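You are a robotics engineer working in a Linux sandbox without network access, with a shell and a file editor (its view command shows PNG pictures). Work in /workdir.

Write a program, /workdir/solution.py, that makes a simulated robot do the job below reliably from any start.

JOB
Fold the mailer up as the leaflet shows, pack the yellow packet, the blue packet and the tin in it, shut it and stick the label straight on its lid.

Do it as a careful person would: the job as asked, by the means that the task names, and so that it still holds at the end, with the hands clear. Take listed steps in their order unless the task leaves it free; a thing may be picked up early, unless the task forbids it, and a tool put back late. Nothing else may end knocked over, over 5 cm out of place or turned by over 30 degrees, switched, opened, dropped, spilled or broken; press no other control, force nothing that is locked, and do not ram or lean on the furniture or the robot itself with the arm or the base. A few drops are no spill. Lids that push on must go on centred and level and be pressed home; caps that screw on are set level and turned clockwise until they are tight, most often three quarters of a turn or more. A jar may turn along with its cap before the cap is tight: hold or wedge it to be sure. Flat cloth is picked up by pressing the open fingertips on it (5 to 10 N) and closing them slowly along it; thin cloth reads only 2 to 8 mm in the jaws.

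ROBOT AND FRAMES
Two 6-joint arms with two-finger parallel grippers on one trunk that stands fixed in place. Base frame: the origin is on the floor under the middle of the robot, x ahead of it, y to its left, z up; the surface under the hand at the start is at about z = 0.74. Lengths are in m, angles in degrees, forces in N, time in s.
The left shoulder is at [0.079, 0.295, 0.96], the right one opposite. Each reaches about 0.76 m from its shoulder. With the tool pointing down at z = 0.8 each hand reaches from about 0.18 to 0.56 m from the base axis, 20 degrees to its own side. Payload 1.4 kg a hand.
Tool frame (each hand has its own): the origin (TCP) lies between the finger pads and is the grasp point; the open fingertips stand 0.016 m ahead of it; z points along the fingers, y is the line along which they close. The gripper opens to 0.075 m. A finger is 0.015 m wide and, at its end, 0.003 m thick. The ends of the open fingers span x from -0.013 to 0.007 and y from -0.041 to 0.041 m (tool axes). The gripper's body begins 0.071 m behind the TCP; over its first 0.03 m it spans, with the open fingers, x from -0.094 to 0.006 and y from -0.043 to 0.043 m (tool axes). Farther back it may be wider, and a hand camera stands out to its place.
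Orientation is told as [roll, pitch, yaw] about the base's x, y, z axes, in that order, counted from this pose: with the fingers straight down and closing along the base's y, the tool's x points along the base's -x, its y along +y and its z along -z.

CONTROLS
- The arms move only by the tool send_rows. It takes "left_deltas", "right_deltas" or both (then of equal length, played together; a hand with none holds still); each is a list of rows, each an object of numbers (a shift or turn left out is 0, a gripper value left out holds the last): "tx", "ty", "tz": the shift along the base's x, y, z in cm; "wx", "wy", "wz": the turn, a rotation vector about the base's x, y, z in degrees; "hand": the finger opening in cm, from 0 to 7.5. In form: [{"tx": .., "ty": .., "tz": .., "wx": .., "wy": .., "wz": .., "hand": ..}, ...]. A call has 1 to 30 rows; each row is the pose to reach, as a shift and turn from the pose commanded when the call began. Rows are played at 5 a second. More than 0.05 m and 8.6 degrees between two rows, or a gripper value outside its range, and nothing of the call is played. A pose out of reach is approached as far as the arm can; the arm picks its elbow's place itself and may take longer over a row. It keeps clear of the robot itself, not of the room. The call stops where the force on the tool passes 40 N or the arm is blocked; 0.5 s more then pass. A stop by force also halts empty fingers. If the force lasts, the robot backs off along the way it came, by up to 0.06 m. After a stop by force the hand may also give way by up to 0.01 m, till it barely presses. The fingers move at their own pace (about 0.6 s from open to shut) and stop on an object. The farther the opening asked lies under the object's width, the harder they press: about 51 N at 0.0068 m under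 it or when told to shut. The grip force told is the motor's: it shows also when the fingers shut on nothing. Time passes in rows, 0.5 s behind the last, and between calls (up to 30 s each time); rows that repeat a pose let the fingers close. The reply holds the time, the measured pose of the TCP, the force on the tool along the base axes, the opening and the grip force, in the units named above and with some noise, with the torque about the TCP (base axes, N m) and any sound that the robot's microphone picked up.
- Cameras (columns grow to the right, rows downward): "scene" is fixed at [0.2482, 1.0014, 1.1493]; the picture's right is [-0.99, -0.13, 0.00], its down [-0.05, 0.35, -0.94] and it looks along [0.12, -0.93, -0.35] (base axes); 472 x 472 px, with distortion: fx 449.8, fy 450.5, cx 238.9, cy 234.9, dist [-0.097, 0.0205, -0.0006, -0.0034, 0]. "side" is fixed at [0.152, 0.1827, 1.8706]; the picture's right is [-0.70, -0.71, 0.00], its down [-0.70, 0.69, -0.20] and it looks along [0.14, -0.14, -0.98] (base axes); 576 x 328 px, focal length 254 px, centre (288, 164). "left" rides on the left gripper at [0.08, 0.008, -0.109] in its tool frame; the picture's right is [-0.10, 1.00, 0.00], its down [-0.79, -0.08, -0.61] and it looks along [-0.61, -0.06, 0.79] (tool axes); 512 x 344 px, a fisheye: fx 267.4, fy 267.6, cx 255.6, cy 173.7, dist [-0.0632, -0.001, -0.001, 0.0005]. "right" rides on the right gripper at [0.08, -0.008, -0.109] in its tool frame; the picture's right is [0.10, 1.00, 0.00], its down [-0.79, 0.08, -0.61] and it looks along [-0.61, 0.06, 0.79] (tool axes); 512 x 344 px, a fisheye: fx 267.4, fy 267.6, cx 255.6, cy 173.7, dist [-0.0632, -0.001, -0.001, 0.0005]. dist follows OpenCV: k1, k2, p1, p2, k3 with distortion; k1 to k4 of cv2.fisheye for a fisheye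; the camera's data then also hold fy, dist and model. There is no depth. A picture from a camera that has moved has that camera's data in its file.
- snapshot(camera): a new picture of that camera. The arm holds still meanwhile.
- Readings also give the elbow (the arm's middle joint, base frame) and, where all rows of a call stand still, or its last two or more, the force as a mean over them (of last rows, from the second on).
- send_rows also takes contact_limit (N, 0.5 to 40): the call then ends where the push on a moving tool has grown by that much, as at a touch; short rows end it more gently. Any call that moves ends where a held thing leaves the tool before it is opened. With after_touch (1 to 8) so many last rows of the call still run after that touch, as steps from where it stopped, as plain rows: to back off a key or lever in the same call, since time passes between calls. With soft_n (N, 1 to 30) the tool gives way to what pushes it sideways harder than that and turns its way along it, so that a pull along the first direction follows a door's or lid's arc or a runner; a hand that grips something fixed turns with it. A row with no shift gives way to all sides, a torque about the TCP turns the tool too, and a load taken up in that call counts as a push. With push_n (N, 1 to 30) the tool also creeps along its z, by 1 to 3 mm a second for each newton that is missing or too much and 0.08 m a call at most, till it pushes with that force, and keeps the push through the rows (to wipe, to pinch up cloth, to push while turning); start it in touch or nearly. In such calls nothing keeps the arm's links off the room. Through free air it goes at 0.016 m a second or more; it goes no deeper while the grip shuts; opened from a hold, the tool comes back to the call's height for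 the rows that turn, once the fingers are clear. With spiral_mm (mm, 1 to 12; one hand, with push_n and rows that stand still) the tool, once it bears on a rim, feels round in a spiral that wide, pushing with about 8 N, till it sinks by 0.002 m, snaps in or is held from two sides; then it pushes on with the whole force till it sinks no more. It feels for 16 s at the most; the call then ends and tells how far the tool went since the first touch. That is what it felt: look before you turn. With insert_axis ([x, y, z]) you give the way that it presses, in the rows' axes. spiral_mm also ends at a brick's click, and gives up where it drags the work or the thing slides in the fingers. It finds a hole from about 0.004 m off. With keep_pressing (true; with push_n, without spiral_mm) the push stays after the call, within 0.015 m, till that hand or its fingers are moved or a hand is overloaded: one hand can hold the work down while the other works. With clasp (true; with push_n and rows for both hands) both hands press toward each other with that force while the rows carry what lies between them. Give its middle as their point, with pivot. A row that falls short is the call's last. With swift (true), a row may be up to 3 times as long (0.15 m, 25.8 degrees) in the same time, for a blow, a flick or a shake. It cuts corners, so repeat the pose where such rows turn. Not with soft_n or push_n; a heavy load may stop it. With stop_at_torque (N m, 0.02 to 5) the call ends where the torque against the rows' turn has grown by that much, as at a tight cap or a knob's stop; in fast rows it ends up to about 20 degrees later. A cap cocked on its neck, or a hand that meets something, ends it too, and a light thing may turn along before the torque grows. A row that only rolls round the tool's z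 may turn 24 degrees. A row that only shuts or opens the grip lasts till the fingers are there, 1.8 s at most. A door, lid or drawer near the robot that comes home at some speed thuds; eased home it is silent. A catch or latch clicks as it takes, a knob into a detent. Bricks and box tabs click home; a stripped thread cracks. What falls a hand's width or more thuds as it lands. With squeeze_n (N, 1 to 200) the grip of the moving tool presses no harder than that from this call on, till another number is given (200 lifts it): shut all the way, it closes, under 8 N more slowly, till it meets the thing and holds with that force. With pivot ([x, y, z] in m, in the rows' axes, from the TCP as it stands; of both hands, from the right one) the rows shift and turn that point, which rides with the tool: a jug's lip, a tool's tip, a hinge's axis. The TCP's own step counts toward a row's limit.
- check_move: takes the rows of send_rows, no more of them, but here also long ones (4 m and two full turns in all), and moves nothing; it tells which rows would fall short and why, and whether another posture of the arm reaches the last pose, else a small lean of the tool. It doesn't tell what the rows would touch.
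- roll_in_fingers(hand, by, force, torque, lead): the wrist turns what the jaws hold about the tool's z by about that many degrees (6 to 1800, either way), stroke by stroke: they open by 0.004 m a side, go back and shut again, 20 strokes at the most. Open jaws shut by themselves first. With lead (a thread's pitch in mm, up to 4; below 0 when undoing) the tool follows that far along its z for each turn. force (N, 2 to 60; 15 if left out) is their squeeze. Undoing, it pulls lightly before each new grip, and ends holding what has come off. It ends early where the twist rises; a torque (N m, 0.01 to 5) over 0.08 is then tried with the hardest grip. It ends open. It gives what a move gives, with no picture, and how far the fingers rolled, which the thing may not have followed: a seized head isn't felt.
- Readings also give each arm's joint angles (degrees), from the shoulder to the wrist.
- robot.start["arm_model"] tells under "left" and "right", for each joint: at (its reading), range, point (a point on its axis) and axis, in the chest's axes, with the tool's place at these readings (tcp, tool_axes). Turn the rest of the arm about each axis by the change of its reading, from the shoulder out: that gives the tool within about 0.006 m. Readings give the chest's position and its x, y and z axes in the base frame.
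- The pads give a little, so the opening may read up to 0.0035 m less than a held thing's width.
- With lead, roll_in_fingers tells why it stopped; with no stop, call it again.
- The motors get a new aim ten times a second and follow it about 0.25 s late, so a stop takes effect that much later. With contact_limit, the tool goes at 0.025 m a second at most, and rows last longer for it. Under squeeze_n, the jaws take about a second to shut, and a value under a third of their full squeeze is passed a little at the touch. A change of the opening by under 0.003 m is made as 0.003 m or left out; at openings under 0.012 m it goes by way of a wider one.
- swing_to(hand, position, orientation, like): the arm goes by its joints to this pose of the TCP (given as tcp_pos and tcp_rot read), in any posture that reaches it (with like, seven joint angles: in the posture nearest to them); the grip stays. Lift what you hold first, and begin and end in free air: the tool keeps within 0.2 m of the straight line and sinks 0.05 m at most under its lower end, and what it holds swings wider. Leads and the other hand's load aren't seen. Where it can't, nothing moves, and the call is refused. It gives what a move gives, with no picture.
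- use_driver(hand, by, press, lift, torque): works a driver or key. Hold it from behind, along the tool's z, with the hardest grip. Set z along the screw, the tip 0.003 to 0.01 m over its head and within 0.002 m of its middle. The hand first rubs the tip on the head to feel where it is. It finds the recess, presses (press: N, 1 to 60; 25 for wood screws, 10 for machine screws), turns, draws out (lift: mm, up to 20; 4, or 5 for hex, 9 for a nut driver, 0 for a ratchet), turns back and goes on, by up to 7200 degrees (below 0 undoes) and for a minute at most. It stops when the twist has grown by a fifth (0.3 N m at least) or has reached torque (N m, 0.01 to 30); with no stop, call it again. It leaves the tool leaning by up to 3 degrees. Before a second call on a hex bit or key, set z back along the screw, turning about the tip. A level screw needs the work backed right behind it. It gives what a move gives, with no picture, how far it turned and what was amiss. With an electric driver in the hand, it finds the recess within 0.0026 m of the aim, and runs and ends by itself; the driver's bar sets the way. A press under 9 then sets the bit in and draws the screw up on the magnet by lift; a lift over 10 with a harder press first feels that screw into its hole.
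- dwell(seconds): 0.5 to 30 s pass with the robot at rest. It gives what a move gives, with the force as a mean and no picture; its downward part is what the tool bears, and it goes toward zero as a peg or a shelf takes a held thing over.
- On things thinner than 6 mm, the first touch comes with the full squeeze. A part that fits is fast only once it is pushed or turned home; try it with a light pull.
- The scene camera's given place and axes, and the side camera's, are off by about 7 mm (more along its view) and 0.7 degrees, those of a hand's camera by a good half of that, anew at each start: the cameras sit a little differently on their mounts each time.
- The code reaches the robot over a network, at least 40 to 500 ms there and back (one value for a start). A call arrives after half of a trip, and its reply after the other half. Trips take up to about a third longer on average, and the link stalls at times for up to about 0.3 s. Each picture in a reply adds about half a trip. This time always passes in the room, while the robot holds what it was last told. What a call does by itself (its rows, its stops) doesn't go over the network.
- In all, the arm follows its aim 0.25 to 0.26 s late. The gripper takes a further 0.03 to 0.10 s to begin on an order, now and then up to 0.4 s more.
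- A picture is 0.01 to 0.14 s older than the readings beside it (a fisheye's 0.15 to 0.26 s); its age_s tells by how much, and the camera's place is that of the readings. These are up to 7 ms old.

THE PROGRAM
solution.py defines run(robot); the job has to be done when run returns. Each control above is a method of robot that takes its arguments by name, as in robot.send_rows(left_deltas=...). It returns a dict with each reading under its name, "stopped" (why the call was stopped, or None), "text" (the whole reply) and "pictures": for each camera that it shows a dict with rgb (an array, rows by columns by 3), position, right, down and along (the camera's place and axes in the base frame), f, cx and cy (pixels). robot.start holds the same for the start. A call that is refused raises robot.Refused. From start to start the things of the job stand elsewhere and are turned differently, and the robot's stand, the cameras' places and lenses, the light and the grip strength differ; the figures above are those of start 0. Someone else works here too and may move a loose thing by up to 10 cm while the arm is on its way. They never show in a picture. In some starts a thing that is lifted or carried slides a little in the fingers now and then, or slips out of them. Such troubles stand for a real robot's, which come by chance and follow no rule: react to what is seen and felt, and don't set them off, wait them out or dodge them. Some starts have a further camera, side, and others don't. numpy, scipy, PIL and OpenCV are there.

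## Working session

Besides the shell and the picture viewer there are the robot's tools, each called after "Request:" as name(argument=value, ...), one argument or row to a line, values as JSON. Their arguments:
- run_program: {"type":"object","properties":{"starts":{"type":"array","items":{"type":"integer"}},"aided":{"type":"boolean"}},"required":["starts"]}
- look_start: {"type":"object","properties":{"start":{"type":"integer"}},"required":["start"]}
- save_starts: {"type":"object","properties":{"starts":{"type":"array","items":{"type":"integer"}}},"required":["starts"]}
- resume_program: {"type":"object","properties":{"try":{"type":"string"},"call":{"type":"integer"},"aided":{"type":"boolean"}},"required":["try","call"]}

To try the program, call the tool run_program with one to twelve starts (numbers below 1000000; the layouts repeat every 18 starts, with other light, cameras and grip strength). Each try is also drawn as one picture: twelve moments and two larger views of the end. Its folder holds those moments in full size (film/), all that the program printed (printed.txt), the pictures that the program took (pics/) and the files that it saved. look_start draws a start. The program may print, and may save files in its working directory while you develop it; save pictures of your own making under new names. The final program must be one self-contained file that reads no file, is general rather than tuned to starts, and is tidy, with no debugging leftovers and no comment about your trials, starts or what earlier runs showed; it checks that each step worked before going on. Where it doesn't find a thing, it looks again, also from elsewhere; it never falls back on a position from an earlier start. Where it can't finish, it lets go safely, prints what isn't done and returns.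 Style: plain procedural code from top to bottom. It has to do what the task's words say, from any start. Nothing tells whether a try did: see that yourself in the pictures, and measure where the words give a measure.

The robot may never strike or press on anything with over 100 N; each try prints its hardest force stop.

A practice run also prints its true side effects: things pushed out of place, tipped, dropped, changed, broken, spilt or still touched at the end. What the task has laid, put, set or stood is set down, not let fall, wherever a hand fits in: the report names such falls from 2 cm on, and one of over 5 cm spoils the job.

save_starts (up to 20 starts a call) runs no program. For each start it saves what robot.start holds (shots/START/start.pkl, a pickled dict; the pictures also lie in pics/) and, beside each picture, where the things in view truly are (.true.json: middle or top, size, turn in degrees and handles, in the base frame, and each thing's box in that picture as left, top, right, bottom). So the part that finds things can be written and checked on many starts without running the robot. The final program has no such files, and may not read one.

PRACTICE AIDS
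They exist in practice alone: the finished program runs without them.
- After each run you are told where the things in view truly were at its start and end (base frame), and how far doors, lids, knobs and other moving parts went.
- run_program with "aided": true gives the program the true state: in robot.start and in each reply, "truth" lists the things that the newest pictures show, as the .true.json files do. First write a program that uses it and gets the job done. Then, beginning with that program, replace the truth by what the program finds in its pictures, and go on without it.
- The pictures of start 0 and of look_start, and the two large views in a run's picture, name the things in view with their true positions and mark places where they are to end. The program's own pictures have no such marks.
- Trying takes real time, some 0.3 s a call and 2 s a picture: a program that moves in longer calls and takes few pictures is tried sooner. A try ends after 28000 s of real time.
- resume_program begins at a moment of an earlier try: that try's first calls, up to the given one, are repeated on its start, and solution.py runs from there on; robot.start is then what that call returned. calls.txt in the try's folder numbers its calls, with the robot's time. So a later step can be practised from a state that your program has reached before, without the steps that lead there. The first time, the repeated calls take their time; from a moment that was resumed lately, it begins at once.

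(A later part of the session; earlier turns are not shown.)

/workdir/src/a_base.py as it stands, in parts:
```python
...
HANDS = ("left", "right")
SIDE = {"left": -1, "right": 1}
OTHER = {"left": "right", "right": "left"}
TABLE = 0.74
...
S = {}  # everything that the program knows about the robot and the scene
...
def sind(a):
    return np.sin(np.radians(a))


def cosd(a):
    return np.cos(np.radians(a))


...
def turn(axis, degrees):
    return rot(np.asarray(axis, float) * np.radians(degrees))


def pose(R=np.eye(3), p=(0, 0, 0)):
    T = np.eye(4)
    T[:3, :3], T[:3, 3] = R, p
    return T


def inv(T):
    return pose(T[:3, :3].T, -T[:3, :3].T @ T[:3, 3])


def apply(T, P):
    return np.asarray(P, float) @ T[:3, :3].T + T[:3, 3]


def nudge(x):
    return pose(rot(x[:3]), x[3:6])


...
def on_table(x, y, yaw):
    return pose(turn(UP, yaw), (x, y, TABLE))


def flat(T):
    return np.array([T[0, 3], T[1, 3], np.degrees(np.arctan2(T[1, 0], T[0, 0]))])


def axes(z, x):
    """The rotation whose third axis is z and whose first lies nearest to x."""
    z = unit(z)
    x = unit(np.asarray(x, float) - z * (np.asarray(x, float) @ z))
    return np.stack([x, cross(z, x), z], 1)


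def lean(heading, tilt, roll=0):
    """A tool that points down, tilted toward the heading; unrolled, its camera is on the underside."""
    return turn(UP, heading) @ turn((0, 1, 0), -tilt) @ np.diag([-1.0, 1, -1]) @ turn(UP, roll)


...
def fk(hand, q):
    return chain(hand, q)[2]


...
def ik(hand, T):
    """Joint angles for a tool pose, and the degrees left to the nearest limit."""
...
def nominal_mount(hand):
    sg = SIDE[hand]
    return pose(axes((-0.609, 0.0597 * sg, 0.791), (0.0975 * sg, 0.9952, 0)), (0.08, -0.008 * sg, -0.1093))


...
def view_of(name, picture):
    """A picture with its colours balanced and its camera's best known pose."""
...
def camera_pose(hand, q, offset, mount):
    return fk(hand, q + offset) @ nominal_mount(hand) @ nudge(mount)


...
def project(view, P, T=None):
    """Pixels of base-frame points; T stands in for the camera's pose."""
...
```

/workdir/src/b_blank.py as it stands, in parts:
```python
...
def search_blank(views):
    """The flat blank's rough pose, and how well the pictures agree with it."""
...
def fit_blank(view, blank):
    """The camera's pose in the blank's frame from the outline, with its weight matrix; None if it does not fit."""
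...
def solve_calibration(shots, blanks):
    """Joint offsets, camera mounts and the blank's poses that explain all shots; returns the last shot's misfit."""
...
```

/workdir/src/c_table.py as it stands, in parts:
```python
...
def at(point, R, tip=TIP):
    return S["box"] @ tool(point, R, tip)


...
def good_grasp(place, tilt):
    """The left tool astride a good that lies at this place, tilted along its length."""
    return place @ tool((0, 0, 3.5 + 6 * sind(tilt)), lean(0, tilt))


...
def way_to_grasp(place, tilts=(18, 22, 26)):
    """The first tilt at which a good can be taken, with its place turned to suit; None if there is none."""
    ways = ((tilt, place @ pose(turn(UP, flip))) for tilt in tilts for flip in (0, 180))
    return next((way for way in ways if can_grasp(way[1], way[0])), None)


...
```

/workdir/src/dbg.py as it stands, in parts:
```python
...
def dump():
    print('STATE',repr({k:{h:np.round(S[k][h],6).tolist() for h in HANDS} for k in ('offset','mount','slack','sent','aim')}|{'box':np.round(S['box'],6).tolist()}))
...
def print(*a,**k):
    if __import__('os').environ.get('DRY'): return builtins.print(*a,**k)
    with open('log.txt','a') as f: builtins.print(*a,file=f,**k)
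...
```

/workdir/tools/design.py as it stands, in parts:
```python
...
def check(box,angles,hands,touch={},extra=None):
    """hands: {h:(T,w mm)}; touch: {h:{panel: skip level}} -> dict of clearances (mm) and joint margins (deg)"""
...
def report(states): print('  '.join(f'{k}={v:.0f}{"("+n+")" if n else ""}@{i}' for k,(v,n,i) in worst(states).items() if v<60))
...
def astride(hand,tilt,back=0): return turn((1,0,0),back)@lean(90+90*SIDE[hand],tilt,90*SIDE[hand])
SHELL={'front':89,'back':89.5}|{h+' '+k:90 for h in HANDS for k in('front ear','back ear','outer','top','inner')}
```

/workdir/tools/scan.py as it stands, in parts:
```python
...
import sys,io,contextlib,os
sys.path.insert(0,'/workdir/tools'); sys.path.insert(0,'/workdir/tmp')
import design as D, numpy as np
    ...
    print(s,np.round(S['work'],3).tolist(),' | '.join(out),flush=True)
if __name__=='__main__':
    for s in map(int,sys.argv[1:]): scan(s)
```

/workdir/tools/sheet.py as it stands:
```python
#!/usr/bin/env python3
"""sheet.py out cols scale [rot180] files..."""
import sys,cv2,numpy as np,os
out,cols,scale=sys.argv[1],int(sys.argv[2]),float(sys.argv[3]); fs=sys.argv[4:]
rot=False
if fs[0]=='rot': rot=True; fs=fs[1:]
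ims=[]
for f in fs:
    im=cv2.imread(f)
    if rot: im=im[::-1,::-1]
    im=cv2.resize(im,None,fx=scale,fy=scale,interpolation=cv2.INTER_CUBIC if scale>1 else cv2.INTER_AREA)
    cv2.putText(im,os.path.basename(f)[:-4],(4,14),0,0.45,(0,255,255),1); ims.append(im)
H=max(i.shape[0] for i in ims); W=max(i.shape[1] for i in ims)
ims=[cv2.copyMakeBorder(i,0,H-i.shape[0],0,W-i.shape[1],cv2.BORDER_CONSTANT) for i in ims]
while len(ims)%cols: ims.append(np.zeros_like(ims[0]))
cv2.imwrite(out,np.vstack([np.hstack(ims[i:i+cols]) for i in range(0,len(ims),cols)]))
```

Request:
resume_program(
  try="064_start114",
  call=229,
  aided=true,
)

```text
start 114: the program ran to its end; ended at 592 s after 65 calls; force stops 0; side effects: refill lid is still touched; refill flap is still touched; refill left dust is still touched; refill right side is still touched; refill right inner is still touched; refill right roll is still touched; picture: runs/065_start114/film.png
truly, at the start (base frame, m): mailer middle [0.408, -0.07, 0.741], turned -80.0 degrees; packet middle [0.383, 0.315, 0.748], turned 112.0 degrees; mailer inside top [0.412, -0.07, 0.743], turned -80.0 degrees; packet middle [0.492, 0.282, 0.748], turned -97.0 degrees; tin middle [0.547, 0.143, 0.748], turned -142.0 degrees; label middle [0.513, -0.341, 0.815], turned -91.0 degrees; mailer front wall middle [0.319, -0.086, 0.741], turned to -0.0 degrees (shut 90.0, open 0.0); mailer left inner wall middle [0.373, 0.133, 0.741], turned to 0.0 degrees (shut 90.0, open 0.0); mailer right front ear middle [0.339, -0.195, 0.741], turned to -0.0 degrees (shut 90.0, open 0.0); mailer left wall top middle [0.38, 0.095, 0.741], turned to 0.0 degrees (shut 90.0, open 0.0); mailer left front ear middle [0.301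, 0.024, 0.741], turned to -0.0 degrees (shut 90.0, open 0.0); mailer right outer wall middle [0.43, -0.196, 0.741], turned to -0.0 degrees (shut 90.0, open 0.0); mailer left outer wall middle [0.386, 0.055, 0.741], turned to -0.0 degrees (shut 90.0, open 0.0); mailer right wall top middle [0.437, -0.235, 0.741], turned to 0.0 degrees (shut 90.0, open 0.0); mailer back wall middle [0.498, -0.055, 0.741], turned to -0.0 degrees (shut 90.0, open 0.0); mailer left back ear middle [0.477, 0.055, 0.741], turned to 0.0 degrees (shut 90.0, open 0.0)
truly, at the end (base frame, m): mailer middle [0.435, 0.168, 0.741], turned -81.0 degrees; packet middle [0.372, 0.529, 0.748], turned -105.0 degrees; mailer inside top [0.439, 0.168, 0.743], turned -81.0 degrees; packet middle [0.45, 0.525, 0.748], turned -105.0 degrees; tin middle [0.531, 0.526, 0.748], turned -105.0 degrees; label middle [0.513, -0.341, 0.815], turned -91.0 degrees; mailer right inner wall middle [0.447, 0.093, 0.78], turned to 87.5 degrees (shut 90.0, open 0.0); mailer right outer wall middle [0.45, 0.078, 0.778], turned to 90.3 degrees (shut 90.0, open 0.0); mailer right back ear middle [0.479, 0.087, 0.777], turned to 90.5 degrees (shut 90.0, open 0.0); mailer right front ear middle [0.416, 0.076, 0.779], turned to 90.3 degrees (shut 90.0, open 0.0); mailer right wall top middle [0.449, 0.082, 0.815], turned to 80.1 degrees (shut 90.0, open 0.0); mailer left lid wing middle [0.47, 0.281, 0.866], turned to 0.1 degrees (shut 90.0, open 0.0); mailer tuck flap middle [0.485, 0.176, 0.952], turned to -0.9 degrees (shut 90.0, open 0.0); mailer lid middle [0.487, 0.176, 0.867], turned to 1.7 degrees (shut 90.0, open 0.0); mailer back wall middle [0.488, 0.177, 0.778], turned to 89.9 degrees (shut 90.0, open 0.0);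 mailer front wall middle [0.378, 0.158, 0.778], turned to 84.7 degrees (shut 90.0, open 0.0)
truly, parts that move: mailer front wall turns from 90 (shut) to 0 (open) degrees: -0 at the start, -0 to 85.8 on the way, 84.7 at the end; mailer left inner wall turns from 90 (shut) to 0 (open) degrees: 0 at the start, 0 to 0 on the way, 0 at the end; mailer right front ear turns from 90 (shut) to 0 (open) degrees: -0 at the start, -0 to 91.8 on the way, 90.3 at the end; mailer left wall top turns from 90 (shut) to 0 (open) degrees: 0 at the start, 0 to 0 on the way, 0 at the end; mailer left front ear turns from 90 (shut) to 0 (open) degrees: -0 at the start, -1.1 to -0 on the way, -1 at the end; mailer right outer wall turns from 90 (shut) to 0 (open) degrees: -0 at the start, -0 to 90.4 on the way, 90.3 at the end; mailer left outer wall turns from 90 (shut) to 0 (open) degrees: -0 at the start, -0 to -0 on the way, -0 at the end; mailer right wall top turns from 90 (shut) to 0 (open) degrees: 0 at the start, 0 to 98 on the way, 80.1 at the end
FAILED Failed("the right wall's tabs did not go home") t 592.0
```

```bash
cd /workdir; N=30 tools/lg 065 114 "rolled" "Traceback"
```

```text
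rolled r t502 81,-22,34 e -2,2,-1 F 1,-0,1 w28.0 rfe=91 riw=59 row=90 rwt=98 rbe=92 fw=86 bw=90 |432 167 741 -81 t0
!! stopped in row 2 (right hand): the held thing left the tool
stop left stopped in row 2 (right hand): the held thing left the tool []
stop right stopped in row 2 (right hand): the held thing left the tool []
shut t507 w8.6 90.0 69.1 110.9 X84.6 z3.0 F-0,-0,2 e1,1,4 |433 168 -81 t0
opened t509 w35.6 88.9 71.7 92.5 X64.5 z6.1 F0,-1,1 e0,1,3 |433 168 -81 t0
CK pinched 248
LOC 16 t511 share 0.80 doubt 1.1 moved -0,5,1 err 3.7,1.2,0.2 t0 
   SUBST [] OFF ['right top 90/77']
on t515 w35.6 89.0 79.7 84.8 X64.6 z5.0 F-0,-2,4 e-4,-0,0 |433 168 -81 t0
pinched t518 w20.8 90.3 75.4 94.7 X71.7 z3.3 F0,-2,4 e-5,0,1 |433 168 -81 t0
press 10 t521 w19.8 90.4 74.1 96.7 X72.6 z3.3 F1,-2,11 e-5,-1,-0 |433 168 -81 t0
press 18 t523 w19.8 90.2 74.7 96.2 X72.7 z3.3 F2,-3,19 e-5,-2,-2 |433 168 -81 t0
press 18 t525 w26.6 89.8 89.1 75.6 X64.7 z3.5 F0,-2,18 e-8,-1,-3 |433 167 -81 t0
press 23 t527 w26.6 89.8 89.1 75.6 X64.7 z3.5 F1,-2,22 e-8,-2,-5 |433 167 -81 t0
!! stopped in row 10 (right hand): the held thing left the tool
stop left stopped in row 10 (right hand): the held thing left the tool []
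stop right stopped in row 10 (right hand): the held thing left the tool []
off t532 w21.8 89.3 77.0 93.7 X72.4 z3.4 F-1,0,1 e-4,1,2 |434 167 -81 t0
LOC 17 t534 share 0.82 doubt 1.1 moved 1,1,0 err 3.5,1.3,0.6 t0 
   SUBST [] OFF ['right top 90/76']
on t537 w35.8 89.0 80.7 84.1 X65.0 z4.8 F-1,-0,4 e-2,-1,1 |434 167 -81 t0
pinched t541 w20.0 90.3 75.9 93.9 X71.3 z3.4 F1,-1,5 e-3,0,1 |434 167 -81 t0
press 10 t543 w19.8 90.3 75.8 94.2 X71.6 z3.3 F-0,1,11 e-4,-1,0 |434 167 -81 t0
press 18 t546 w19.6 90.3 75.6 94.4 X71.6 z3.3 F2,-2,18 e-5,-3,-2 |434 167 -81 t0
press 18 t547 w22.8 89.2 81.5 87.4 X70.1 z3.3 F1,-1,17 e-5,-2,-2 |434 167 -81 t0
press 23 t549 w23.0 89.2 82.0 86.6 X69.7 z3.4 F2,-2,23 e-5,-3,-4 |434 167 -81 t0
off t552 w22.8 89.2 81.5 87.0 X69.6 z3.4 F-0,-1,1 e-3,1,1 |434 167 -81 t0
LOC 18 t553 share 0.82 doubt 1.0 moved -3,-1,0 err 0.6,0.1,0.6 t0 
   SUBST [] OFF ['right top 90/78']
```

```bash
cd /workdir
cat > tmp/r1.py <<'EOF'
import sys; sys.path.insert(0,'/workdir/tools')
from design import *
def lidhold(h): return at((62*SIDE[h],54,158),turn((1,0,0),1)@lean(90+90*SIDE[h],30,180))
def states(hand,table,box):
    sg=SIDE[hand]; S['box']=box; out=[]; o=OTHER[hand]
    A={'front':85,'back':90,'right front ear':90,'right back ear':90,'right outer':90} if hand=='right' else dict(SHELL)
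    for angle,tilt,back,opening,radius,y in table:
        tip=(0,sg*opening/2,16); point=(sg*(86-radius*sind(angle)-3*(angle>100)),y,77+radius*cosd(angle))
        a=dict(A); a[hand+' top']=min(angle,92); a[hand+' inner']=max(angle-92,0)
        out.append((box,a,{hand:(at(point,astride(hand,tilt,back),tip),opening),o:(lidhold(o),2.5)},{hand:{hand+' '+k:3 for k in('outer','top','inner','front ear','back ear')},o:{'lid':3,'tuck':3,o+' wing':3}}))
    return out
NEW=[(12,42,12,75,55,-24),(35,32,15,75,57,-24),(60,22,18,75,57,-24),(90,8,22,75,56,-22),(115,2,28,68,54,-13),(140,0,35,48,52,0),(160,0,40,30,50,12)]
if __name__=='__main__':
    for hand,box in(('right',on_table(.41,.16,-82)),('right',on_table(.43,.175,-81)),('left',on_table(.42,.116,-88)),('left',on_table(.42,.09,-95)),('left',on_table(.41,.06,-98))):
        st=states(hand,NEW,box); print(hand,end=' '); report(st)
        print('   ',[round(check(*s)[hand[0]+' card'][0]) for s in st])
EOF
python3 tmp/r1.py
```

```text
right r card=5(tuck)@1  r table=55@6  r joint=44(far)@3  l joint=29(q6)@0  hands=54@4
    [16, 5, 7, 11, 13, 14, 14]
right r card=5(tuck)@1  r table=55@6  r joint=32(far)@3  l joint=30(q6)@0  hands=54@4
    [16, 5, 7, 11, 13, 14, 14]
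left l card=8(tuck)@1  l table=55@6  l joint=37(q3)@6  r joint=-2(q6)@0
    [16, 8, 8, 12, 14, 16, 14]
left l card=8(tuck)@1  l table=55@6  l joint=41(q3)@6  r joint=-7(q6)@0
    [16, 8, 8, 12, 14, 16, 14]
left l card=8(tuck)@1  l table=55@6  l joint=43(q3)@6  r joint=-7(q6)@0
    [16, 8, 8, 12, 14, 16, 14]
```

```bash
cd /workdir; cat > tmp/r2.py <<'EOF'
import sys; sys.path.insert(0,'/workdir/tools')
from design import *
for box in (on_table(.42,.116,-88),on_table(.42,.116,-80),on_table(.42,.12,-72)):
  S['box']=box; print(flat(box))
  for roll in (0,180):
    for tilt in (10,20,30,45,60,75):
        out=[]
        for tip,back in ((0,0),(0,80),(18,0)):
            piv=pose(p=(.0907,0,0)); B=box@piv@pose(turn((0,1,0),tip))@inv(piv); S['box']=B
            R=lean(180,tilt,roll); T=at(np.array([62,54,158])-R[:,2]*back,R)
            c=check(B,dict(SHELL,**{'left outer':0,'left top':0,'left inner':0}),{'right':(T,60)})
            out.append('%3.0f%s/%3.0f%s'%(c['r joint'][0],c['r joint'][1],c['r card'][0],c['r card'][1][:7]))
        print(roll,tilt,*out)
EOF
python3 tmp/r2.py
```

```text
[  0.4   0.1 -88. ]
0 10 -39q4/ -8tuck -51q4/ 27tuck  17far/ -8tuck
0 20 -26q4/ -3tuck -35q4/ 27tuck  32far/ -3tuck
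0 30   1far/  3tuck -20q4/ 27tuck  43far/  3tuck
0 45  32far/ 15tuck  29far/ 37tuck  31q5/ 15tuck
0 60  37q5/ 26right w  32q5/ 27right w  18q5/ 26right w
0 75  25q5/ 14right w  18q5/ 27right w   7q4/ 14right w
180 10  -4q6/ -0tuck -27q4/ 27tuck   4q6/ -0tuck
180 20  -3q6/  7tuck   0q6/ 27tuck   5q6/  7tuck
180 30  -2q6/ 14tuck   3q6/ 27tuck   4q6/ 14tuck
180 45  -3q6/ 25right w   6q6/ 27tuck  -1q6/ 25right w
180 60  -9q6/ 10right w   5q6/ 36right w -21q6/ 10right w
180 75 -26q6/  0right w  -7q6/ 27right w -51q6/  0right w
[  0.4   0.1 -80. ]
0 10 -44q4/ -8tuck -57q4/ 27tuck -19q4/ -8tuck
0 20 -34q4/ -3tuck -44q4/ 27tuck   9far/ -3tuck
0 30 -24q4/  3tuck -32q4/ 27tuck  22far/  3tuck
0 45  12far/ 15tuck  -3far/ 37tuck  27q5/ 15tuck
0 60  32q5/ 26right w  25far/ 27right w  12q5/ 26right w
0 75  18q5/ 14right w  14q5/ 27right w  -1q4/ 14right w
180 10 -24q4/ -0tuck -37q4/ 27tuck  13q6/ -0tuck
180 20  -4far/  7tuck -26q4/ 27tuck  15q6/  7tuck
180 30   7q6/ 14tuck  -4far/ 27tuck  16q6/ 14tuck
180 45   8q6/ 25right w  17q6/ 27tuck  14q6/ 25right w
180 60   4q6/ 10right w  19q6/ 36right w   3q6/ 10right w
180 75 -10q6/  0right w  13q5/ 27right w -37q6/  0right w
[  0.4   0.1 -72. ]
0 10 -51q4/ -8tuck -64q4/ 27tuck -32q4/ -8tuck
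0 20 -43q4/ -3tuck -54q4/ 27tuck -27q4/ -3tuck
0 30 -35q4/  3tuck -45q4/ 27tuck -22q4/  3tuck
0 45 -25q4/ 15tuck -33q4/ 37tuck -13far/ 15tuck
0 60  -3far/ 26right w -25q4/ 27right w  -0far/ 26right w
0 75  14q5/ 14right w -23q4/ 27right w -141q4/ 14right w
180 10 -35q4/ -0tuck -49q4/ 27tuck -22q4/ -0tuck
180 20 -28q4/  7tuck -40q4/ 27tuck -19q4/  7tuck
180 30 -23q4/ 14tuck -32q4/ 27tuck  -9far/ 14tuck
180 45  -4far/ 25right w -24q4/ 27tuck  -1far/ 25right w
180 60  10far/ 10right w -20q4/ 36right w  -6far/ 10right w
180 75  12q6/  0right w -23q4/ 27right w -140q4/  0right w
```

```bash
cd /workdir; N=12 tools/lg 063 113 "CK turned" "Traceback"; for s in 112 114 115 116 118 119 120 121; do echo == $s; W=120 tools/lg 063 $s "CK turned" "CK back" "swung"; done; N=22 W=140 tools/lg 063 111 "CK cal" "Traceback"
```

```text
CK turned 108
swung r t255 -25,-90,22 e 3,22,8 F 1,0,-1 w40.3  |386 50 742 4 t0
swung r t268 -23,-62,25 e 5,29,11 F 1,1,-1 w40.3  |386 50 742 4 t0
swung r t280 -26,-52,25 e 2,21,10 F 1,1,-1 w40.3  |386 50 742 4 t0
swung r t292 -25,-35,23 e 3,23,8 F 2,1,-0 w40.3  |386 50 742 4 t0
Traceback (most recent call last):
== 112
swung r t288 -29,-129,12 e -1,0,-1 F 2,-2,-2 w40.0  |401 57 745 2 t2
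swung l t333 2,298,10 e 2,1,-0 F 2,4,-1 w40.2 fw=143 lfe=-13 rfe=-13 |402 74 741 4 t0
== 114
swung r t297 -29,-128,10 e -1,0,-2 F 3,-3,-1 w40.0  |439 49 745 1 t2
swung l t345 -1,300,13 e -1,1,-1 F 2,4,-1 w40.2 fw=143 lfe=-13 rfe=-13 |443 62 741 3 t0
== 115
swung r t297 -22,-110,19 e 6,16,7 F 2,0,-1 w39.9  |365 67 742 3 t0
swung r t309 -27,-125,11 e 1,0,-0 F 1,-4,-1 w40.3  |365 67 745 3 t2
swung l t357 2,300,11 e 2,0,-0 F 2,4,-1 w40.3 fw=142 lfe=-12 rfe=-12 |367 78 741 4 t0
== 116
swung r t317 -28,-125,11 e -0,0,-1 F 2,-2,-1 w40.2  |439 66 745 4 t2
swung l t369 1,297,12 e 1,0,-0 F 1,4,-1 w40.2 fw=141 lfe=-10 rfe=-10 |440 77 741 5 t0
== 118
swung r t250 -23,-109,18 e 5,18,7 F 1,0,-1 w40.3  |365 44 742 1 t0
swung r t261 -28,-125,11 e -0,1,-1 F 2,-3,-1 w40.6  |365 44 746 1 t3
swung l t306 2,299,13 e 2,1,1 F 1,4,-0 w40.3 fw=143 lfe=-14 rfe=-14 |368 52 741 1 t0
== 119
swung r t371 -29,-125,10 e -1,1,-1 F 3,-3,-1 w40.3  |438 50 746 8 t3
swung l t420 2,298,11 e 2,0,-0 F 2,4,-1 w40.3 fw=142 lfe=-12 rfe=-12 |438 56 741 9 t0
== 120
swung r t238 -27,-125,11 e 1,0,-1 F 2,-2,-1 w39.9  |381 51 746 8 t3
swung l t288 1,299,13 e 1,0,1 F 1,3,-1 w40.3 fw=141 lfe=-10 rfe=-10 |382 55 741 9 t0
== 121
swung r t248 -28,-126,9 e 0,0,-1 F 2,-3,-1 w39.7  |435 59 746 3 t3
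swung l t293 1,299,12 e 1,1,-0 F 2,4,-1 w40.3 fw=141 lfe=-10 rfe=-10 |437 64 741 4 t0
CK cal 42
see label [  0.471  -0.372 -75.   ] err 3,-1,0.6
see tin [  0.67    0.253 149.982] err -12,0,-0.4
see yellow packet [ 0.409  0.366 59.621] err -5,-4,-0.7
see blue packet [  0.616   0.379 133.831] err 7,4,-0.5
work [0.44 0.1 ] 0.3448365543215124
see yellow packet [ 0.406  0.371 60.255] err -7,-9,-0.1
picked l t131 -375,-22,3 e 1,-1,-2 F 0,0,0 w44.5  |441 -24 741 -92 t0
set l t139 -546,-43,5 e -0,-1,0 F 0,-1,4 w44.5  |441 -24 741 -92 t0
see yellow packet [ 0.386  0.538 74.932] err -7,-7,-0.4
see blue packet [  0.609   0.39  134.061] err 19,2,-0.3
see blue packet [  0.629   0.38  134.145] err -1,-5,-0.2
see blue packet [  0.628   0.382 135.   ] err 1,-5,0.6
picked l t157 -385,200,3 e 1,-0,-4 F -0,1,1 w44.9  |441 -24 741 -92 t0
set l t167 -543,34,2 e 2,-5,-5 F 0,-1,2 w44.9  |441 -24 741 -92 t0
see tin [  0.669   0.264 150.068] err -19,9,-0.3
see yellow packet [ 0.39   0.541 74.745] err -12,-4,-0.6
see blue packet [ 0.465  0.538 74.476] err -9,-6,0.1
see tin [  0.684   0.248 149.931] err 2,2,-0.4
see tin [  0.686   0.246 150.642] err 5,2,0.3
!! stopped in row 2 (left hand): the force on the tool passed its limit at 40 N (the readings are from after the stop)
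stop left stopped in row 2 (left hand): the force on the tool passed its limit at 40 N (the readings are from after the stop) []
```

```bash
cd /workdir; N=60 W=130 tools/lg 063 111 "CK cal" "Traceback" | tail -n +22 | grep -v "^stop" | head -24; ls runs/063_start111/pics | tail -30 | tr '\n' ' '; tools/lg 063 113 "CK clear" "CK turned" LOC
```

```text
picked l t184 -250,268,25 e -0,10,18 F 0,-0,1 w41.7  |441 -24 741 -92 t0
see tin [  0.692   0.246 152.354] err 10,9,-0.0
see tin [  0.688   0.245 152.65 ] err 7,6,0.3
picked l t205 -246,267,22 e 2,8,15 F 0,1,-0 w0.0  |441 -24 741 -92 t0
see tin [  0.697   0.254 153.435] err 10,10,0.1
see yellow packet [ 0.385  0.529 74.745] err 1,-5,-0.6
see tin [  0.653   0.252 153.435] err 1,2,0.1
see tin [  0.657   0.254 153.435] err 3,6,0.1
picked l t256 -256,238,21 e 2,9,14 F -0,-0,-0 w0.0  |441 -24 741 -92 t0
see tin [  0.668   0.254 154.722] err 13,10,0.4
see tin [  0.659   0.255 154.592] err 5,8,0.2
see tin [  0.659   0.254 154.885] err 6,7,0.5
picked l t279 -255,240,21 e 2,9,15 F -0,-1,0 w0.0  |441 -24 741 -92 t0
see tin [  0.67    0.259 154.486] err 13,10,0.1
see tin [  0.663   0.258 154.722] err 7,6,0.4
picked l t296 -260,243,21 e 1,8,14 F 0,1,-0 w0.0  |441 -24 741 -92 t0
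see tin [  0.637   0.26  155.556] err -17,-1,1.2
see yellow packet [ 0.385  0.53  74.745] err 1,-6,-0.6
Traceback (most recent call last):
132_left.json 132_left.png 135_left.json 135_left.png 137_left.json 137_left.png 139_left.json 139_left.png 146_left.json 146_left.png 148_left.json 148_left.png 150_left.json 150_left.png 153_left.json 153_left.png 159_left.json 159_left.png 162_left.json 162_left.png 169_left.json 169_left.png 171_left.json 171_left.png 173_left.json 173_left.png 175_left.json 175_left.png 177_left.json 177_left.png LOC 1 t220 share 0.91 doubt 1.1 moved -3,4,-0 err -2.6,3.8,-0.1 t0 
LOC 2 t233 share 0.94 doubt 1.1 moved -4,-3,-2 err -2.7,5.7,-0.4 t0 
```

```bash
cd /workdir; ls runs/063_start111/pics | grep png | tr '\n' ' '; echo; grep -n "" runs/063_start111/calls.txt | sed -n '104,125p' | cut -c1-150; P=runs/063_start111/pics; python3 tools/sheet.py tmp/a.png 3 0.7 $P/135_left.png $P/139_left.png $P/150_left.png
```

```text
000_left.png 000_right.png 000_scene.png 000_side.png 002_scene.png 003_left.png 004_right.png 007_left.png 010_left.png 012_left.png 015_left.png 019_left.png 022_left.png 025_left.png 029_left.png 035_right.png 038_right.png 040_right.png 044_right.png 047_right.png 049_right.png 052_right.png 054_right.png 058_right.png 062_left.png 064_left.png 078_left.png 080_left.png 082_left.png 096_left.png 098_left.png 100_left.png 109_left.png 111_left.png 118_left.png 126_left.png 128_left.png 130_left.png 132_left.png 135_left.png 137_left.png 139_left.png 146_left.png 148_left.png 150_left.png 153_left.png 159_left.png 162_left.png 169_left.png 171_left.png 173_left.png 175_left.png 177_left.png 
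104:104 235.7 s snapshot
105:105 238.6 s send_rows
106:106 238.7 s snapshot
107:107 241.6 s send_rows
108:108 241.8 s snapshot
109:109 244.8 s send_rows
110:110 245.0 s snapshot
111:111 248.1 s send_rows
112:112 248.2 s snapshot
113:113 249.6 s send_rows
114:114 251.7 s send_rows
115:115 256.0 s send_rows
116:116 259.7 s send_rows
117:117 262.1 s send_rows
118:118 262.3 s snapshot
119:119 265.4 s send_rows
120:120 265.5 s snapshot
121:121 268.1 s send_rows
122:122 268.2 s snapshot
123:123 270.9 s send_rows
124:124 271.1 s snapshot
125:125 272.7 s send_rows
```

View /workdir/tmp/a.png

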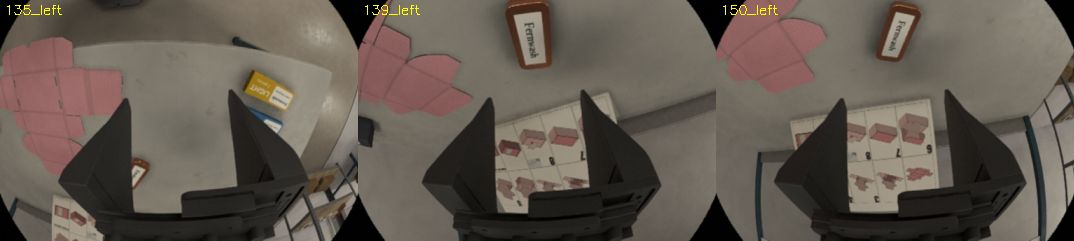

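```bash
cd /workdir; P=runs/063_start111/pics; python3 tools/sheet.py tmp/a.png 3 0.7 $P/109_left.png $P/111_left.png $P/128_left.png $P/130_left.png $P/148_left.png $P/080_left.png; cat > tmp/t4.py <<'EOF'
import sys,json,pickle; sys.path.insert(0,'/workdir/tools')
from design import *
ck=pickle.load(open('runs/063_start111/ck_cal.pkl','rb')); print(np.degrees(ck['offset']['left']),ck['mount']['left']*1000)
for n in (109,111,128,130,148,80):
    j=json.load(open('runs/063_start111/pics/%03d_left.json'%n)); T=pose(axes(j['along'],j['right']),j['position'])@inv(nominal_mount('left')); print(n,np.degrees(ik('left',T)[0]),T[:3,3]*1000,T[:3,2]*100)
EOF
python3 tmp/t4.py
```

```text
[-2.5  0.5  0.4  6.9  2.  -1.5] [-8.9 -0.9 -0.5  1.2 -0.2 20.2]
109 [ 8.7 50.3 43.4 52.3 89.4  1.7] [622.4 210.9 949. ] [ 55.1  -9.5 -82.9]
111 [  1.3  51.   65.7  20.   70.7 -21.9] [662.5 246.9 869.7] [ 64.  -34.6 -68.6]
128 [-0.1 33.3 65.6 72.2 89.1  2.4] [470.1 296.1 957.7] [ 15.4  -1.6 -98.8]
130 [-1.4 53.3 31.8 67.9 89.2  2.1] [600.7 309.6 964.5] [ 45.5  -0.2 -89.1]
148 [  1.8  47.5  67.6  23.7  73.9 -20.5] [646.2 250.3 882.3] [ 62.3 -29.7 -72.4]
80 [-14.4  58.7  45.6  55.3  65.  -59.1] [611.6 404.5 861.3] [ 41.1 -33.1 -85. ]
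```

View /workdir/tmp/a.png

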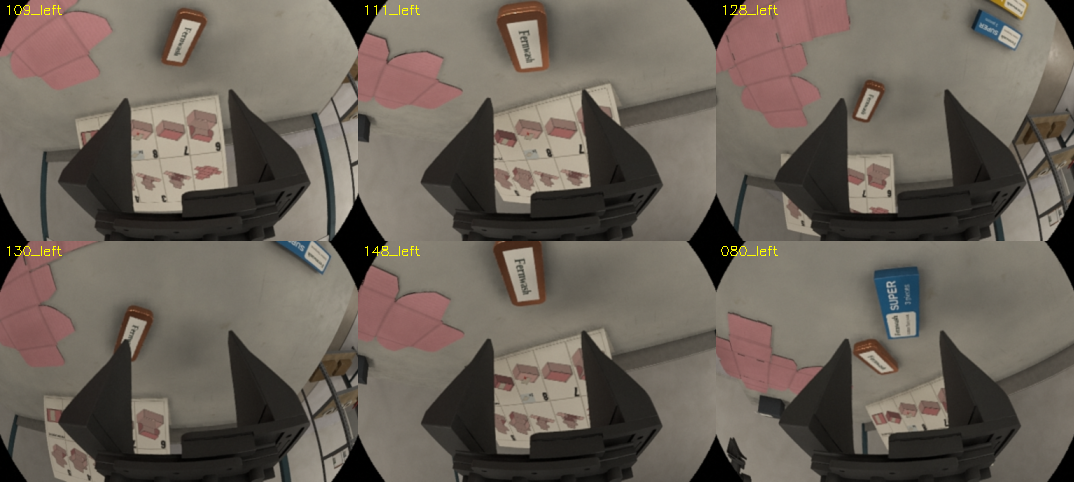

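```bash
cd /workdir; cat > tmp/t5.py <<'EOF'
import sys,json,pickle,glob; sys.path.insert(0,'/workdir/tools')
from design import *
from PIL import Image
def tips(rgb):
    g=rgb.astype(float).mean(2); out=[]
    dark=(g<0.45*np.percentile(g,70)).astype(np.uint8)
    n,lab=cv2.connectedComponents(cv2.morphologyEx(dark,cv2.MORPH_OPEN,np.ones((2,2))))
    k=lab[320,256]; m=lab==k
    for lo,hi in ((130,240),(272,380)):
        ys,xs=np.nonzero(m[:,lo:hi]); y=ys.min(); out.append((xs[ys<=y+1].mean()+lo,y))
    return np.array(out)
for d in sorted(glob.glob('runs/06[23]_*')):
    try: ck=pickle.load(open(d+'/ck_cal.pkl','rb'))
    except: continue
    line=d[-3:]
    for h in HANDS:
        fs=sorted(glob.glob(d+'/pics/0[0-5]*_%s.png'%h))[:9]; j=json.load(open(fs[1][:-3]+'json'))
        P=np.median([tips(np.array(Image.open(f).convert('RGB'))) for f in fs],0)
        T=nominal_mount(h)@nudge(ck['mount'][h]); px=project(j,np.array([(.005,-.0385,.016),(.005,.0385,.016)]),T); p0=project(j,np.array([(.005,-.0385,.016),(.005,.0385,.016)]),nominal_mount(h))
        e=P-px; e0=P-p0
        line+=' | z%5.1f q4%5.1f cal du%5.1f dv%5.1f dw%5.1f nom %5.1f %5.1f %5.1f'%(ck['mount'][h][5]*1000,np.degrees(ck['offset'][h][3]),*e.mean(0),e[1,0]-e[0,0],*e0.mean(0),e0[1,0]-e0[0,0])
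    print(line)
EOF
python3 tmp/t5.py
```

```text
100 | z -6.0 q4 -1.5 cal du  1.2 dv  2.9 dw  2.1 nom   1.5   7.2  -2.8 | z  2.6 q4 -2.9 cal du -0.2 dv  1.2 dw  1.4 nom   1.2  -2.8   3.4
101 | z  4.1 q4 -0.7 cal du  2.5 dv  1.3 dw  2.3 nom  -1.7  -1.3   5.9 | z -3.0 q4 -2.3 cal du  1.6 dv  1.7 dw  2.3 nom   0.8  -1.3  -0.3
102 | z -1.4 q4  0.3 cal du  1.7 dv  1.8 dw  1.7 nom   0.7  -2.3   0.2 | z -0.4 q4 -0.3 cal du  0.3 dv  1.1 dw  1.2 nom  -2.7  -6.8   0.5
103 | z  1.3 q4 -1.3 cal du  1.3 dv  1.0 dw  0.5 nom  -3.7  -1.3   1.4 | z  3.0 q4  1.2 cal du  1.1 dv  1.1 dw  1.4 nom   3.9   4.7   4.4
104 | z -3.3 q4  2.3 cal du  1.8 dv  0.3 dw  0.0 nom  -6.3   8.7  -2.8 | z -2.1 q4  2.3 cal du  0.5 dv  0.2 dw  0.7 nom  -2.4   4.2  -0.9
105 | z -1.4 q4 -2.4 cal du  1.4 dv  1.3 dw  2.5 nom   3.9  -0.8   1.3 | z  1.8 q4 -1.6 cal du -0.2 dv  1.8 dw  0.9 nom   3.7  -0.3   2.4
106 | z -4.4 q4 -4.4 cal du  1.8 dv  3.0 dw  3.1 nom  -1.3   0.2  -0.9 | z -4.4 q4  2.3 cal du  0.9 dv  1.1 dw  1.6 nom   6.0   7.2  -2.1
107 | z  6.2 q4  0.7 cal du  2.2 dv -0.2 dw  1.1 nom  -5.2   7.7   6.9 | z  6.4 q4 -0.9 cal du  1.7 dv  0.7 dw  0.6 nom   2.6   1.7   6.5
108 | z 10.7 q4  1.1 cal du  1.9 dv -0.7 dw -1.4 nom  -1.3  -6.3   8.4 | z -2.4 q4  3.8 cal du -0.1 dv -0.8 dw -0.5 nom   0.3   2.7  -2.5
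109 | z  1.9 q4 -3.6 cal du  1.7 dv  1.7 dw  1.3 nom  -4.2   4.2   3.0 | z  0.2 q4 -0.1 cal du  0.8 dv  1.5 dw  1.6 nom  -2.6   5.2   2.0
110 | z  6.6 q4 -1.2 cal du  0.4 dv  0.9 dw -0.8 nom   0.8  -1.3   5.3 | z -8.0 q4  0.7 cal du  0.2 dv  0.3 dw  2.0 nom   2.1   0.2  -4.8
117 | z  9.6 q4  0.2 cal du  1.0 dv  1.2 dw  0.7 nom  -0.2   5.2   9.9 | z -0.9 q4 -2.6 cal du  1.2 dv -0.5 dw  0.2 nom   0.3   4.2  -0.4
111 | z 20.2 q4  6.9 cal du  1.7 dv -1.4 dw -6.5 nom  -0.2  -7.8  13.9 | z  3.6 q4 -0.2 cal du  0.7 dv -0.9 dw -1.0 nom  -1.0  -1.3   2.3
112 | z -4.5 q4  1.8 cal du  1.3 dv  0.6 dw -0.1 nom  -1.3   2.2  -3.9 | z -1.3 q4  1.3 cal du  2.3 dv  0.8 dw  0.1 nom   5.3   5.2  -0.8
113 | z  6.6 q4  0.2 cal du  1.5 dv -0.8 dw -0.1 nom   6.3   1.2   6.2 | z 11.1 q4  0.8 cal du  4.3 dv-152.8 dw -6.8 nom  -0.8 -143.3   4.4
114 | z 11.7 q4  1.5 cal du  1.1 dv  1.6 dw -1.9 nom   6.5   3.7   9.5 | z  6.0 q4 -0.4 cal du  0.8 dv  1.8 dw  0.6 nom  -3.9  -0.3   6.1
115 | z  1.8 q4 -2.1 cal du  0.9 dv  1.4 dw  2.9 nom   2.1  -1.8   4.4 | z -1.5 q4  2.5 cal du  0.2 dv  1.5 dw  2.0 nom  -4.5   4.7   0.9
116 | z -8.3 q4 -2.2 cal du  2.0 dv  1.6 dw  2.2 nom   4.8   5.2  -4.6 | z  7.0 q4  1.4 cal du  0.5 dv -0.2 dw -0.3 nom  -2.5  10.7   6.8
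118 | z -4.4 q4 -1.3 cal du  1.9 dv  0.7 dw  1.1 nom  -1.3  11.7  -2.4 | z -0.6 q4 -3.0 cal du  1.2 dv  1.2 dw  1.2 nom  -2.0  -5.3   0.4
119 | z  3.3 q4 -0.5 cal du  1.3 dv  0.5 dw  1.5 nom  12.5   3.2   4.7 | z -2.2 q4 -2.2 cal du  2.0 dv  1.9 dw  2.3 nom  -0.3  -4.3  -0.1
120 | z -0.9 q4  0.4 cal du  2.2 dv  1.1 dw  1.7 nom   8.1  -1.3   0.9 | z -2.2 q4 -0.3 cal du  0.8 dv  1.2 dw  1.6 nom   6.1   4.7  -0.5
121 | z  5.4 q4 -1.3 cal du  2.2 dv -0.1 dw  0.3 nom   8.8   8.2   5.8 | z  2.0 q4  1.1 cal du  1.3 dv  0.7 dw  1.9 nom  -3.5   2.2   3.9
```

```bash
cd /workdir; sed -n '/CK cal/,$p' runs/063_start111/log.txt | grep -v "DBG limit" | sed -n '24,36p' | cut -c1-220; python3 - <<'EOF'
import sys,pickle; sys.path.insert(0,'/workdir/tools')
from design import *
ck=pickle.load(open('runs/063_start111/ck_cal.pkl','rb')); S['offset']=ck['offset']; S['feeder']=on_table(.47,-.37,-75)
for p in ((.688,.245,152.6),(.659,.254,154.9)):
    t,pl=way_to_grasp(on_table(*p),(18, 22, 26, 10, 30, 34, 38, 2, -8)); T=good_grasp(pl,t); print(t,flat(pl),np.degrees(ik('left',T)[0]),[(apply(T,(x,0,z))[2]-TABLE)*1000 for x,z in ((.006,.016),(.1,-.1),(.08,-.09))])
EOF
python3 tools/sheet.py tmp/a.png 2 0.8 runs/063_start111/film/*0[89]* runs/063_start111/film/*1[01]*; ls runs/063_start111/film
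```

```text
picked l t184 -250,268,25 e -0,10,18 F 0,-0,1 w41.7  |441 -24 741 -92 t0
see tin [  0.692   0.246 152.354] err 10,9,-0.0
see tin [  0.688   0.245 152.65 ] err 7,6,0.3
picked l t205 -246,267,22 e 2,8,15 F 0,1,-0 w0.0  |441 -24 741 -92 t0
see tin [  0.697   0.254 153.435] err 10,10,0.1
see yellow packet [ 0.385  0.529 74.745] err 1,-5,-0.6
see tin [  0.653   0.252 153.435] err 1,2,0.1
see tin [  0.657   0.254 153.435] err 3,6,0.1
picked l t256 -256,238,21 e 2,9,14 F -0,-0,-0 w0.0  |441 -24 741 -92 t0
see tin [  0.668   0.254 154.722] err 13,10,0.4
see tin [  0.659   0.255 154.592] err 5,8,0.2
see tin [  0.659   0.254 154.885] err 6,7,0.5
picked l t279 -255,240,21 e 2,9,15 F -0,-1,0 w0.0  |441 -24 741 -92 t0
38 [  0.7   0.2 -27.4] [  2.   72.6  45.   27.2  74.7 -20.5] [np.float64(3.4999999999999476), np.float64(37.0370687377678), np.float64(41.470190708213785)]
30 [  0.7   0.3 -25.1] [  2.4  71.3  44.6  36.1  78.9 -19.9] [np.float64(3.5000000000000586), np.float64(56.95894683899494), np.float64(58.29869280115052)]
00_0s.png
01_15s.png
02_39s.png
03_62s.png
04_85s.png
05_112s.png
06_136s.png
07_164s.png
08_193s.png
09_229s.png
10_271s.png
11_315s.png
```

```bash
cd /workdir; cat > tmp/c1.py <<'EOF'
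import sys,json,pickle,glob,os; sys.path.insert(0,'/workdir/tools')
from design import *
from PIL import Image
def pic(f):
    j=json.load(open(f[:-3]+'json')); j['rgb']=np.array(Image.open(f).convert('RGB')); return j
def shots_of(d):
    c=f'tmp/shots_{d[-3:]}.pkl'
    if os.path.exists(c): return pickle.load(open(c,'rb'))
    ck=pickle.load(open(d+'/ck_cal.pkl','rb')); S.update(offset=ck['offset'],mount=ck['mount'],white=ck['white']); out=[]; lights={}
    for h in HANDS:
        for f in sorted(glob.glob(d+'/pics/*_%s.png'%h))[2:10]:
            v=view_of(h,pic(f)); lights.setdefault(h,[]).append(v['light']); fit=fit_blank(v,ck['box'])
            if fit is None: g=search_blank([v])[0]; fit=fit_blank(v,g)
            if fit: out.append((h,v['joints'],*fit,0))
        lights[h]=(np.max(lights[h],0).astype(np.float16),{k:x for k,x in v.items() if k in('f','fy','cx','cy','dist','model','name')})
    r=(out,ck['box'],lights); pickle.dump(r,open(c,'wb')); return r
if __name__=='__main__':
  for d in sys.argv[1:]:
    shots,box,_=shots_of(d); S.update(offset={h:np.zeros(6) for h in HANDS},mount={h:np.zeros(6) for h in HANDS})
    x,_=solve_calibration(shots,[box]); print(d,np.degrees(x[:9]),x[9:12]*1000)
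    for h,q,T,w,i in shots:
        arm=x[12*HANDS.index(h):][:12]; D=inv(on_table(*x[24:27])@T)@camera_pose(h,q,arm[:6],arm[6:]); r=np.r_[cv2.Rodrigues(D[:3,:3])[0].ravel(),D[:3,3]]
        if h=='left': print('  ',np.round(np.degrees(q)),'%.1f'%np.linalg.norm(w@r),np.degrees(r[:3]),r[3:]*1000)
EOF
python3 tmp/c1.py runs/063_start111 runs/063_start114
```

```text
runs/063_start111 [-2.5  0.5  0.4  6.9  2.  -1.5 -0.5 -0.1 -0. ] [ 1.2 -0.2 20.1]
   [38. 32. 82. 50. 94. -1.] 3.5 [-0.1 -0.3  0.2] [ 0.1 -1.3  1.5]
   [ 63.  55.  55.  66. 128. -59.] 4.7 [-0.6  0.3  0.4] [-2.8 -1.7 -0.7]
   [ 61.   4. 130.  11. 126. -68.] 4.3 [0.2 0.3 0. ] [ 0.2 -0.1 -1.7]
   [ 19. -35. 151.   9.  83. -90.] 4.0 [ 0.1 -0.1 -0.3] [ 3.1  0.6 -2.3]
   [-11.  16. 105.  57.  39.   3.] 5.8 [ 0.4 -0.1 -0.5] [ 3.  -0.6 -0.3]
   [ 25.  -3. 134.   3.  73.  87.] 2.5 [0.2 0.  0.1] [-1.1  1.9 -0.5]
   [ 56.  41.  52.  67. 108. 105.] 6.3 [ 0.6 -0.5 -0.3] [2.3 7.  2.5]
   [   9.   26.   79.   51.   63. -102.] 4.4 [-0.5  0.  -0. ] [-1.3 -2.2  1.1]
runs/063_start114 [-0.5 -0.1  0.3  1.5  1.1 -1.  -0.1  0.1  0.2] [-3.2 -2.7 11.7]
   [44. 33. 81. 50. 94. -1.] 2.1 [-0.1 -0.1  0. ] [0.6 1.2 0.3]
   [ 68.  58.  51.  73. 129. -60.] 4.7 [-0.6  0.1  0.2] [-1.6 -1.9 -2.1]
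   [ 67.   5. 129.  16. 127. -69.] 3.0 [-0.   0.1 -0.4] [ 0.6 -0.5  0.1]
   [ 25. -36. 151.  15.  85. -90.] 1.7 [ 0.2 -0.  -0.1] [ 0.2 -0.3  0.1]
   [ -5.  15. 106.  61.  40.   4.] 3.0 [ 0.1  0.2 -0.2] [ 1.4 -0.4 -0.4]
   [16. 64. 46. 65. 43. 69.] 2.4 [ 0.2 -0.1  0.2] [0.4 0.5 0.8]
   [ 33.   7. 132.   3.  75.  96.] 1.3 [ 0.1  0.  -0. ] [-0.8  0.8  0.2]
   [  15.   27.   79.   57.   64. -102.] 2.4 [-0.1  0.1  0.1] [-1.7 -0.9 -0. ]
```

```bash
cd /workdir; cat > tmp/c2.py <<'EOF'
import sys; sys.path.insert(0,'/workdir/tmp')
from c1 import *
TIPS=np.array([(0.0045,-0.039,0.016),(0.0045,0.039,0.016)])
def find_tips(hand,light,view):
    dark=(light<0.5*np.percentile(light,70)).astype(np.uint8); out=[]
    for u,v in project(view,TIPS,nominal_mount(hand)).astype(int):
        rows,cols=np.nonzero(dark[v-24:v+24,u-26:u+26])
        if not len(rows): return None
        top=rows<=rows.min()+1; out.append((u-26+cols[top].mean(),v-24+rows.min()))
    return np.array(out)
def solve(shots,box,tips,views):
    prior = np.tile(np.r_[np.radians([1.5, 1.5, 1.5, 3, 2, 3]), np.radians([0.4] * 3), [0.004] * 3], 2)
    def misfit(x):
        errors = [x[:24] / prior]
        for i,h in enumerate(HANDS):
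            if tips: errors.append((project(views[h],TIPS,nominal_mount(h)@nudge(x[12*i+6:12*i+12]))-tips[h]).ravel()/0.7)
        for hand, q, T, weight, index in shots:
            arm = x[12 * HANDS.index(hand):][:12]
            D = inv(on_table(*x[24:27]) @ T) @ camera_pose(hand, q, arm[:6], arm[6:])
            errors.append(weight @ np.r_[cv2.Rodrigues(D[:3, :3])[0].ravel(), D[:3, 3]])
        return np.concatenate(errors)
    fit=least_squares(misfit,np.r_[np.zeros(24),flat(box)],x_scale=np.r_[prior,.01,.01,1],max_nfev=12); return fit.x,fit.fun
E=[]
for d in sorted(glob.glob('runs/06[23]_*')):
    shots,box,L=shots_of(d); views={h:L[h][1] for h in HANDS}; tips={h:find_tips(h,L[h][0].astype(float),views[h]) for h in HANDS}
    x,f=solve(shots,box,None,views); y,g=solve(shots,box,tips,views); line=d[-3:]+' n%d rms %.2f %.2f'%(len(shots),np.sqrt((f**2).mean()),np.sqrt((g**2).mean()))
    for i,h in enumerate(HANDS):
        e=tips[h]-project(views[h],TIPS,nominal_mount(h)@nudge(x[12*i+6:12*i+12])); E.append([*e.mean(0),e[1,0]-e[0,0]])
        q=np.radians([20,40,80,55,90,0]); dt=(fk(h,q+y[12*i:12*i+6])[:3,3]-fk(h,q+x[12*i:12*i+6])[:3,3])*1000
        line+=' | e %4.1f %4.1f %4.1f z %4.1f>%4.1f dtip %s'%(*E[-1],x[12*i+11]*1000,y[12*i+11]*1000,dt)
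    if np.sqrt((g**2).mean())>1.15 or d[-1] in '03': print(line)
print(np.median(E,0),np.std(E,0))
EOF
python3 tmp/c2.py
```

```text
100 n16 rms 0.99 0.97 | e  0.1  0.7  0.7 z -6.0>-5.6 dtip [ 0.1 -0.3  0.5] | e -1.0 -0.6 -0.3 z  2.6> 2.3 dtip [ 0.1 -0.6 -0.3]
103 n16 rms 1.19 1.17 | e  0.4 -1.8 -1.0 z  1.3> 0.4 dtip [-0.2  0.6 -0.9] | e  0.1 -1.2 -0.0 z  3.0> 2.9 dtip [-0.2  0.9 -0.3]
108 n16 rms 1.27 1.31 | e  0.7 -2.5 -2.9 z 10.7> 9.5 dtip [-0.5 -0.2 -1.3] | e -1.1 -2.5 -2.1 z -2.4>-3.3 dtip [-0.5  0.6 -1.2]
110 n16 rms 1.19 1.20 | e -0.5 -0.9 -2.6 z  6.6> 5.9 dtip [-0.3 -0.3 -0.7] | e -0.9 -2.0  0.4 z -8.0>-8.4 dtip [-0.3 -0.  -0.6]
111 n16 rms 1.52 1.64 | e  0.7 -3.3 -8.2 z 20.1>17.5 dtip [-0.8  0.4 -2.3] | e -0.3 -2.6 -2.9 z  3.6> 2.9 dtip [-1.   1.2 -1. ]
112 n16 rms 1.15 1.16 | e  0.2 -1.1 -1.9 z -4.5>-5.0 dtip [-0.3 -0.4 -0.6] | e  1.3 -1.9 -1.1 z -1.3>-1.9 dtip [-0.6  0.2 -0.9]
113 n16 rms 1.20 1.19 | e  0.5 -2.1 -1.9 z  6.6> 5.6 dtip [-0.3  0.3 -1.1] | e -0.2 -0.6 -1.1 z 11.1>10.7 dtip [-0.3  0.7 -0.4]
120 n16 rms 0.86 0.84 | e  1.2 -0.7 -0.0 z -0.9>-1.1 dtip [ 0.   0.5 -0.3] | e  0.1 -0.1  0.2 z -2.2>-2.2 dtip [-0.1  0.2  0. ]
121 n16 rms 1.24 1.22 | e  1.2 -1.9 -1.1 z  5.4> 4.5 dtip [-0.2  0.8 -1. ] | e  0.3 -1.1  0.4 z  2.0> 1.9 dtip [-0.2  0.8 -0.2]
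[ 0.3 -1.1 -0.7] [0.7 0.9 1.7]
```

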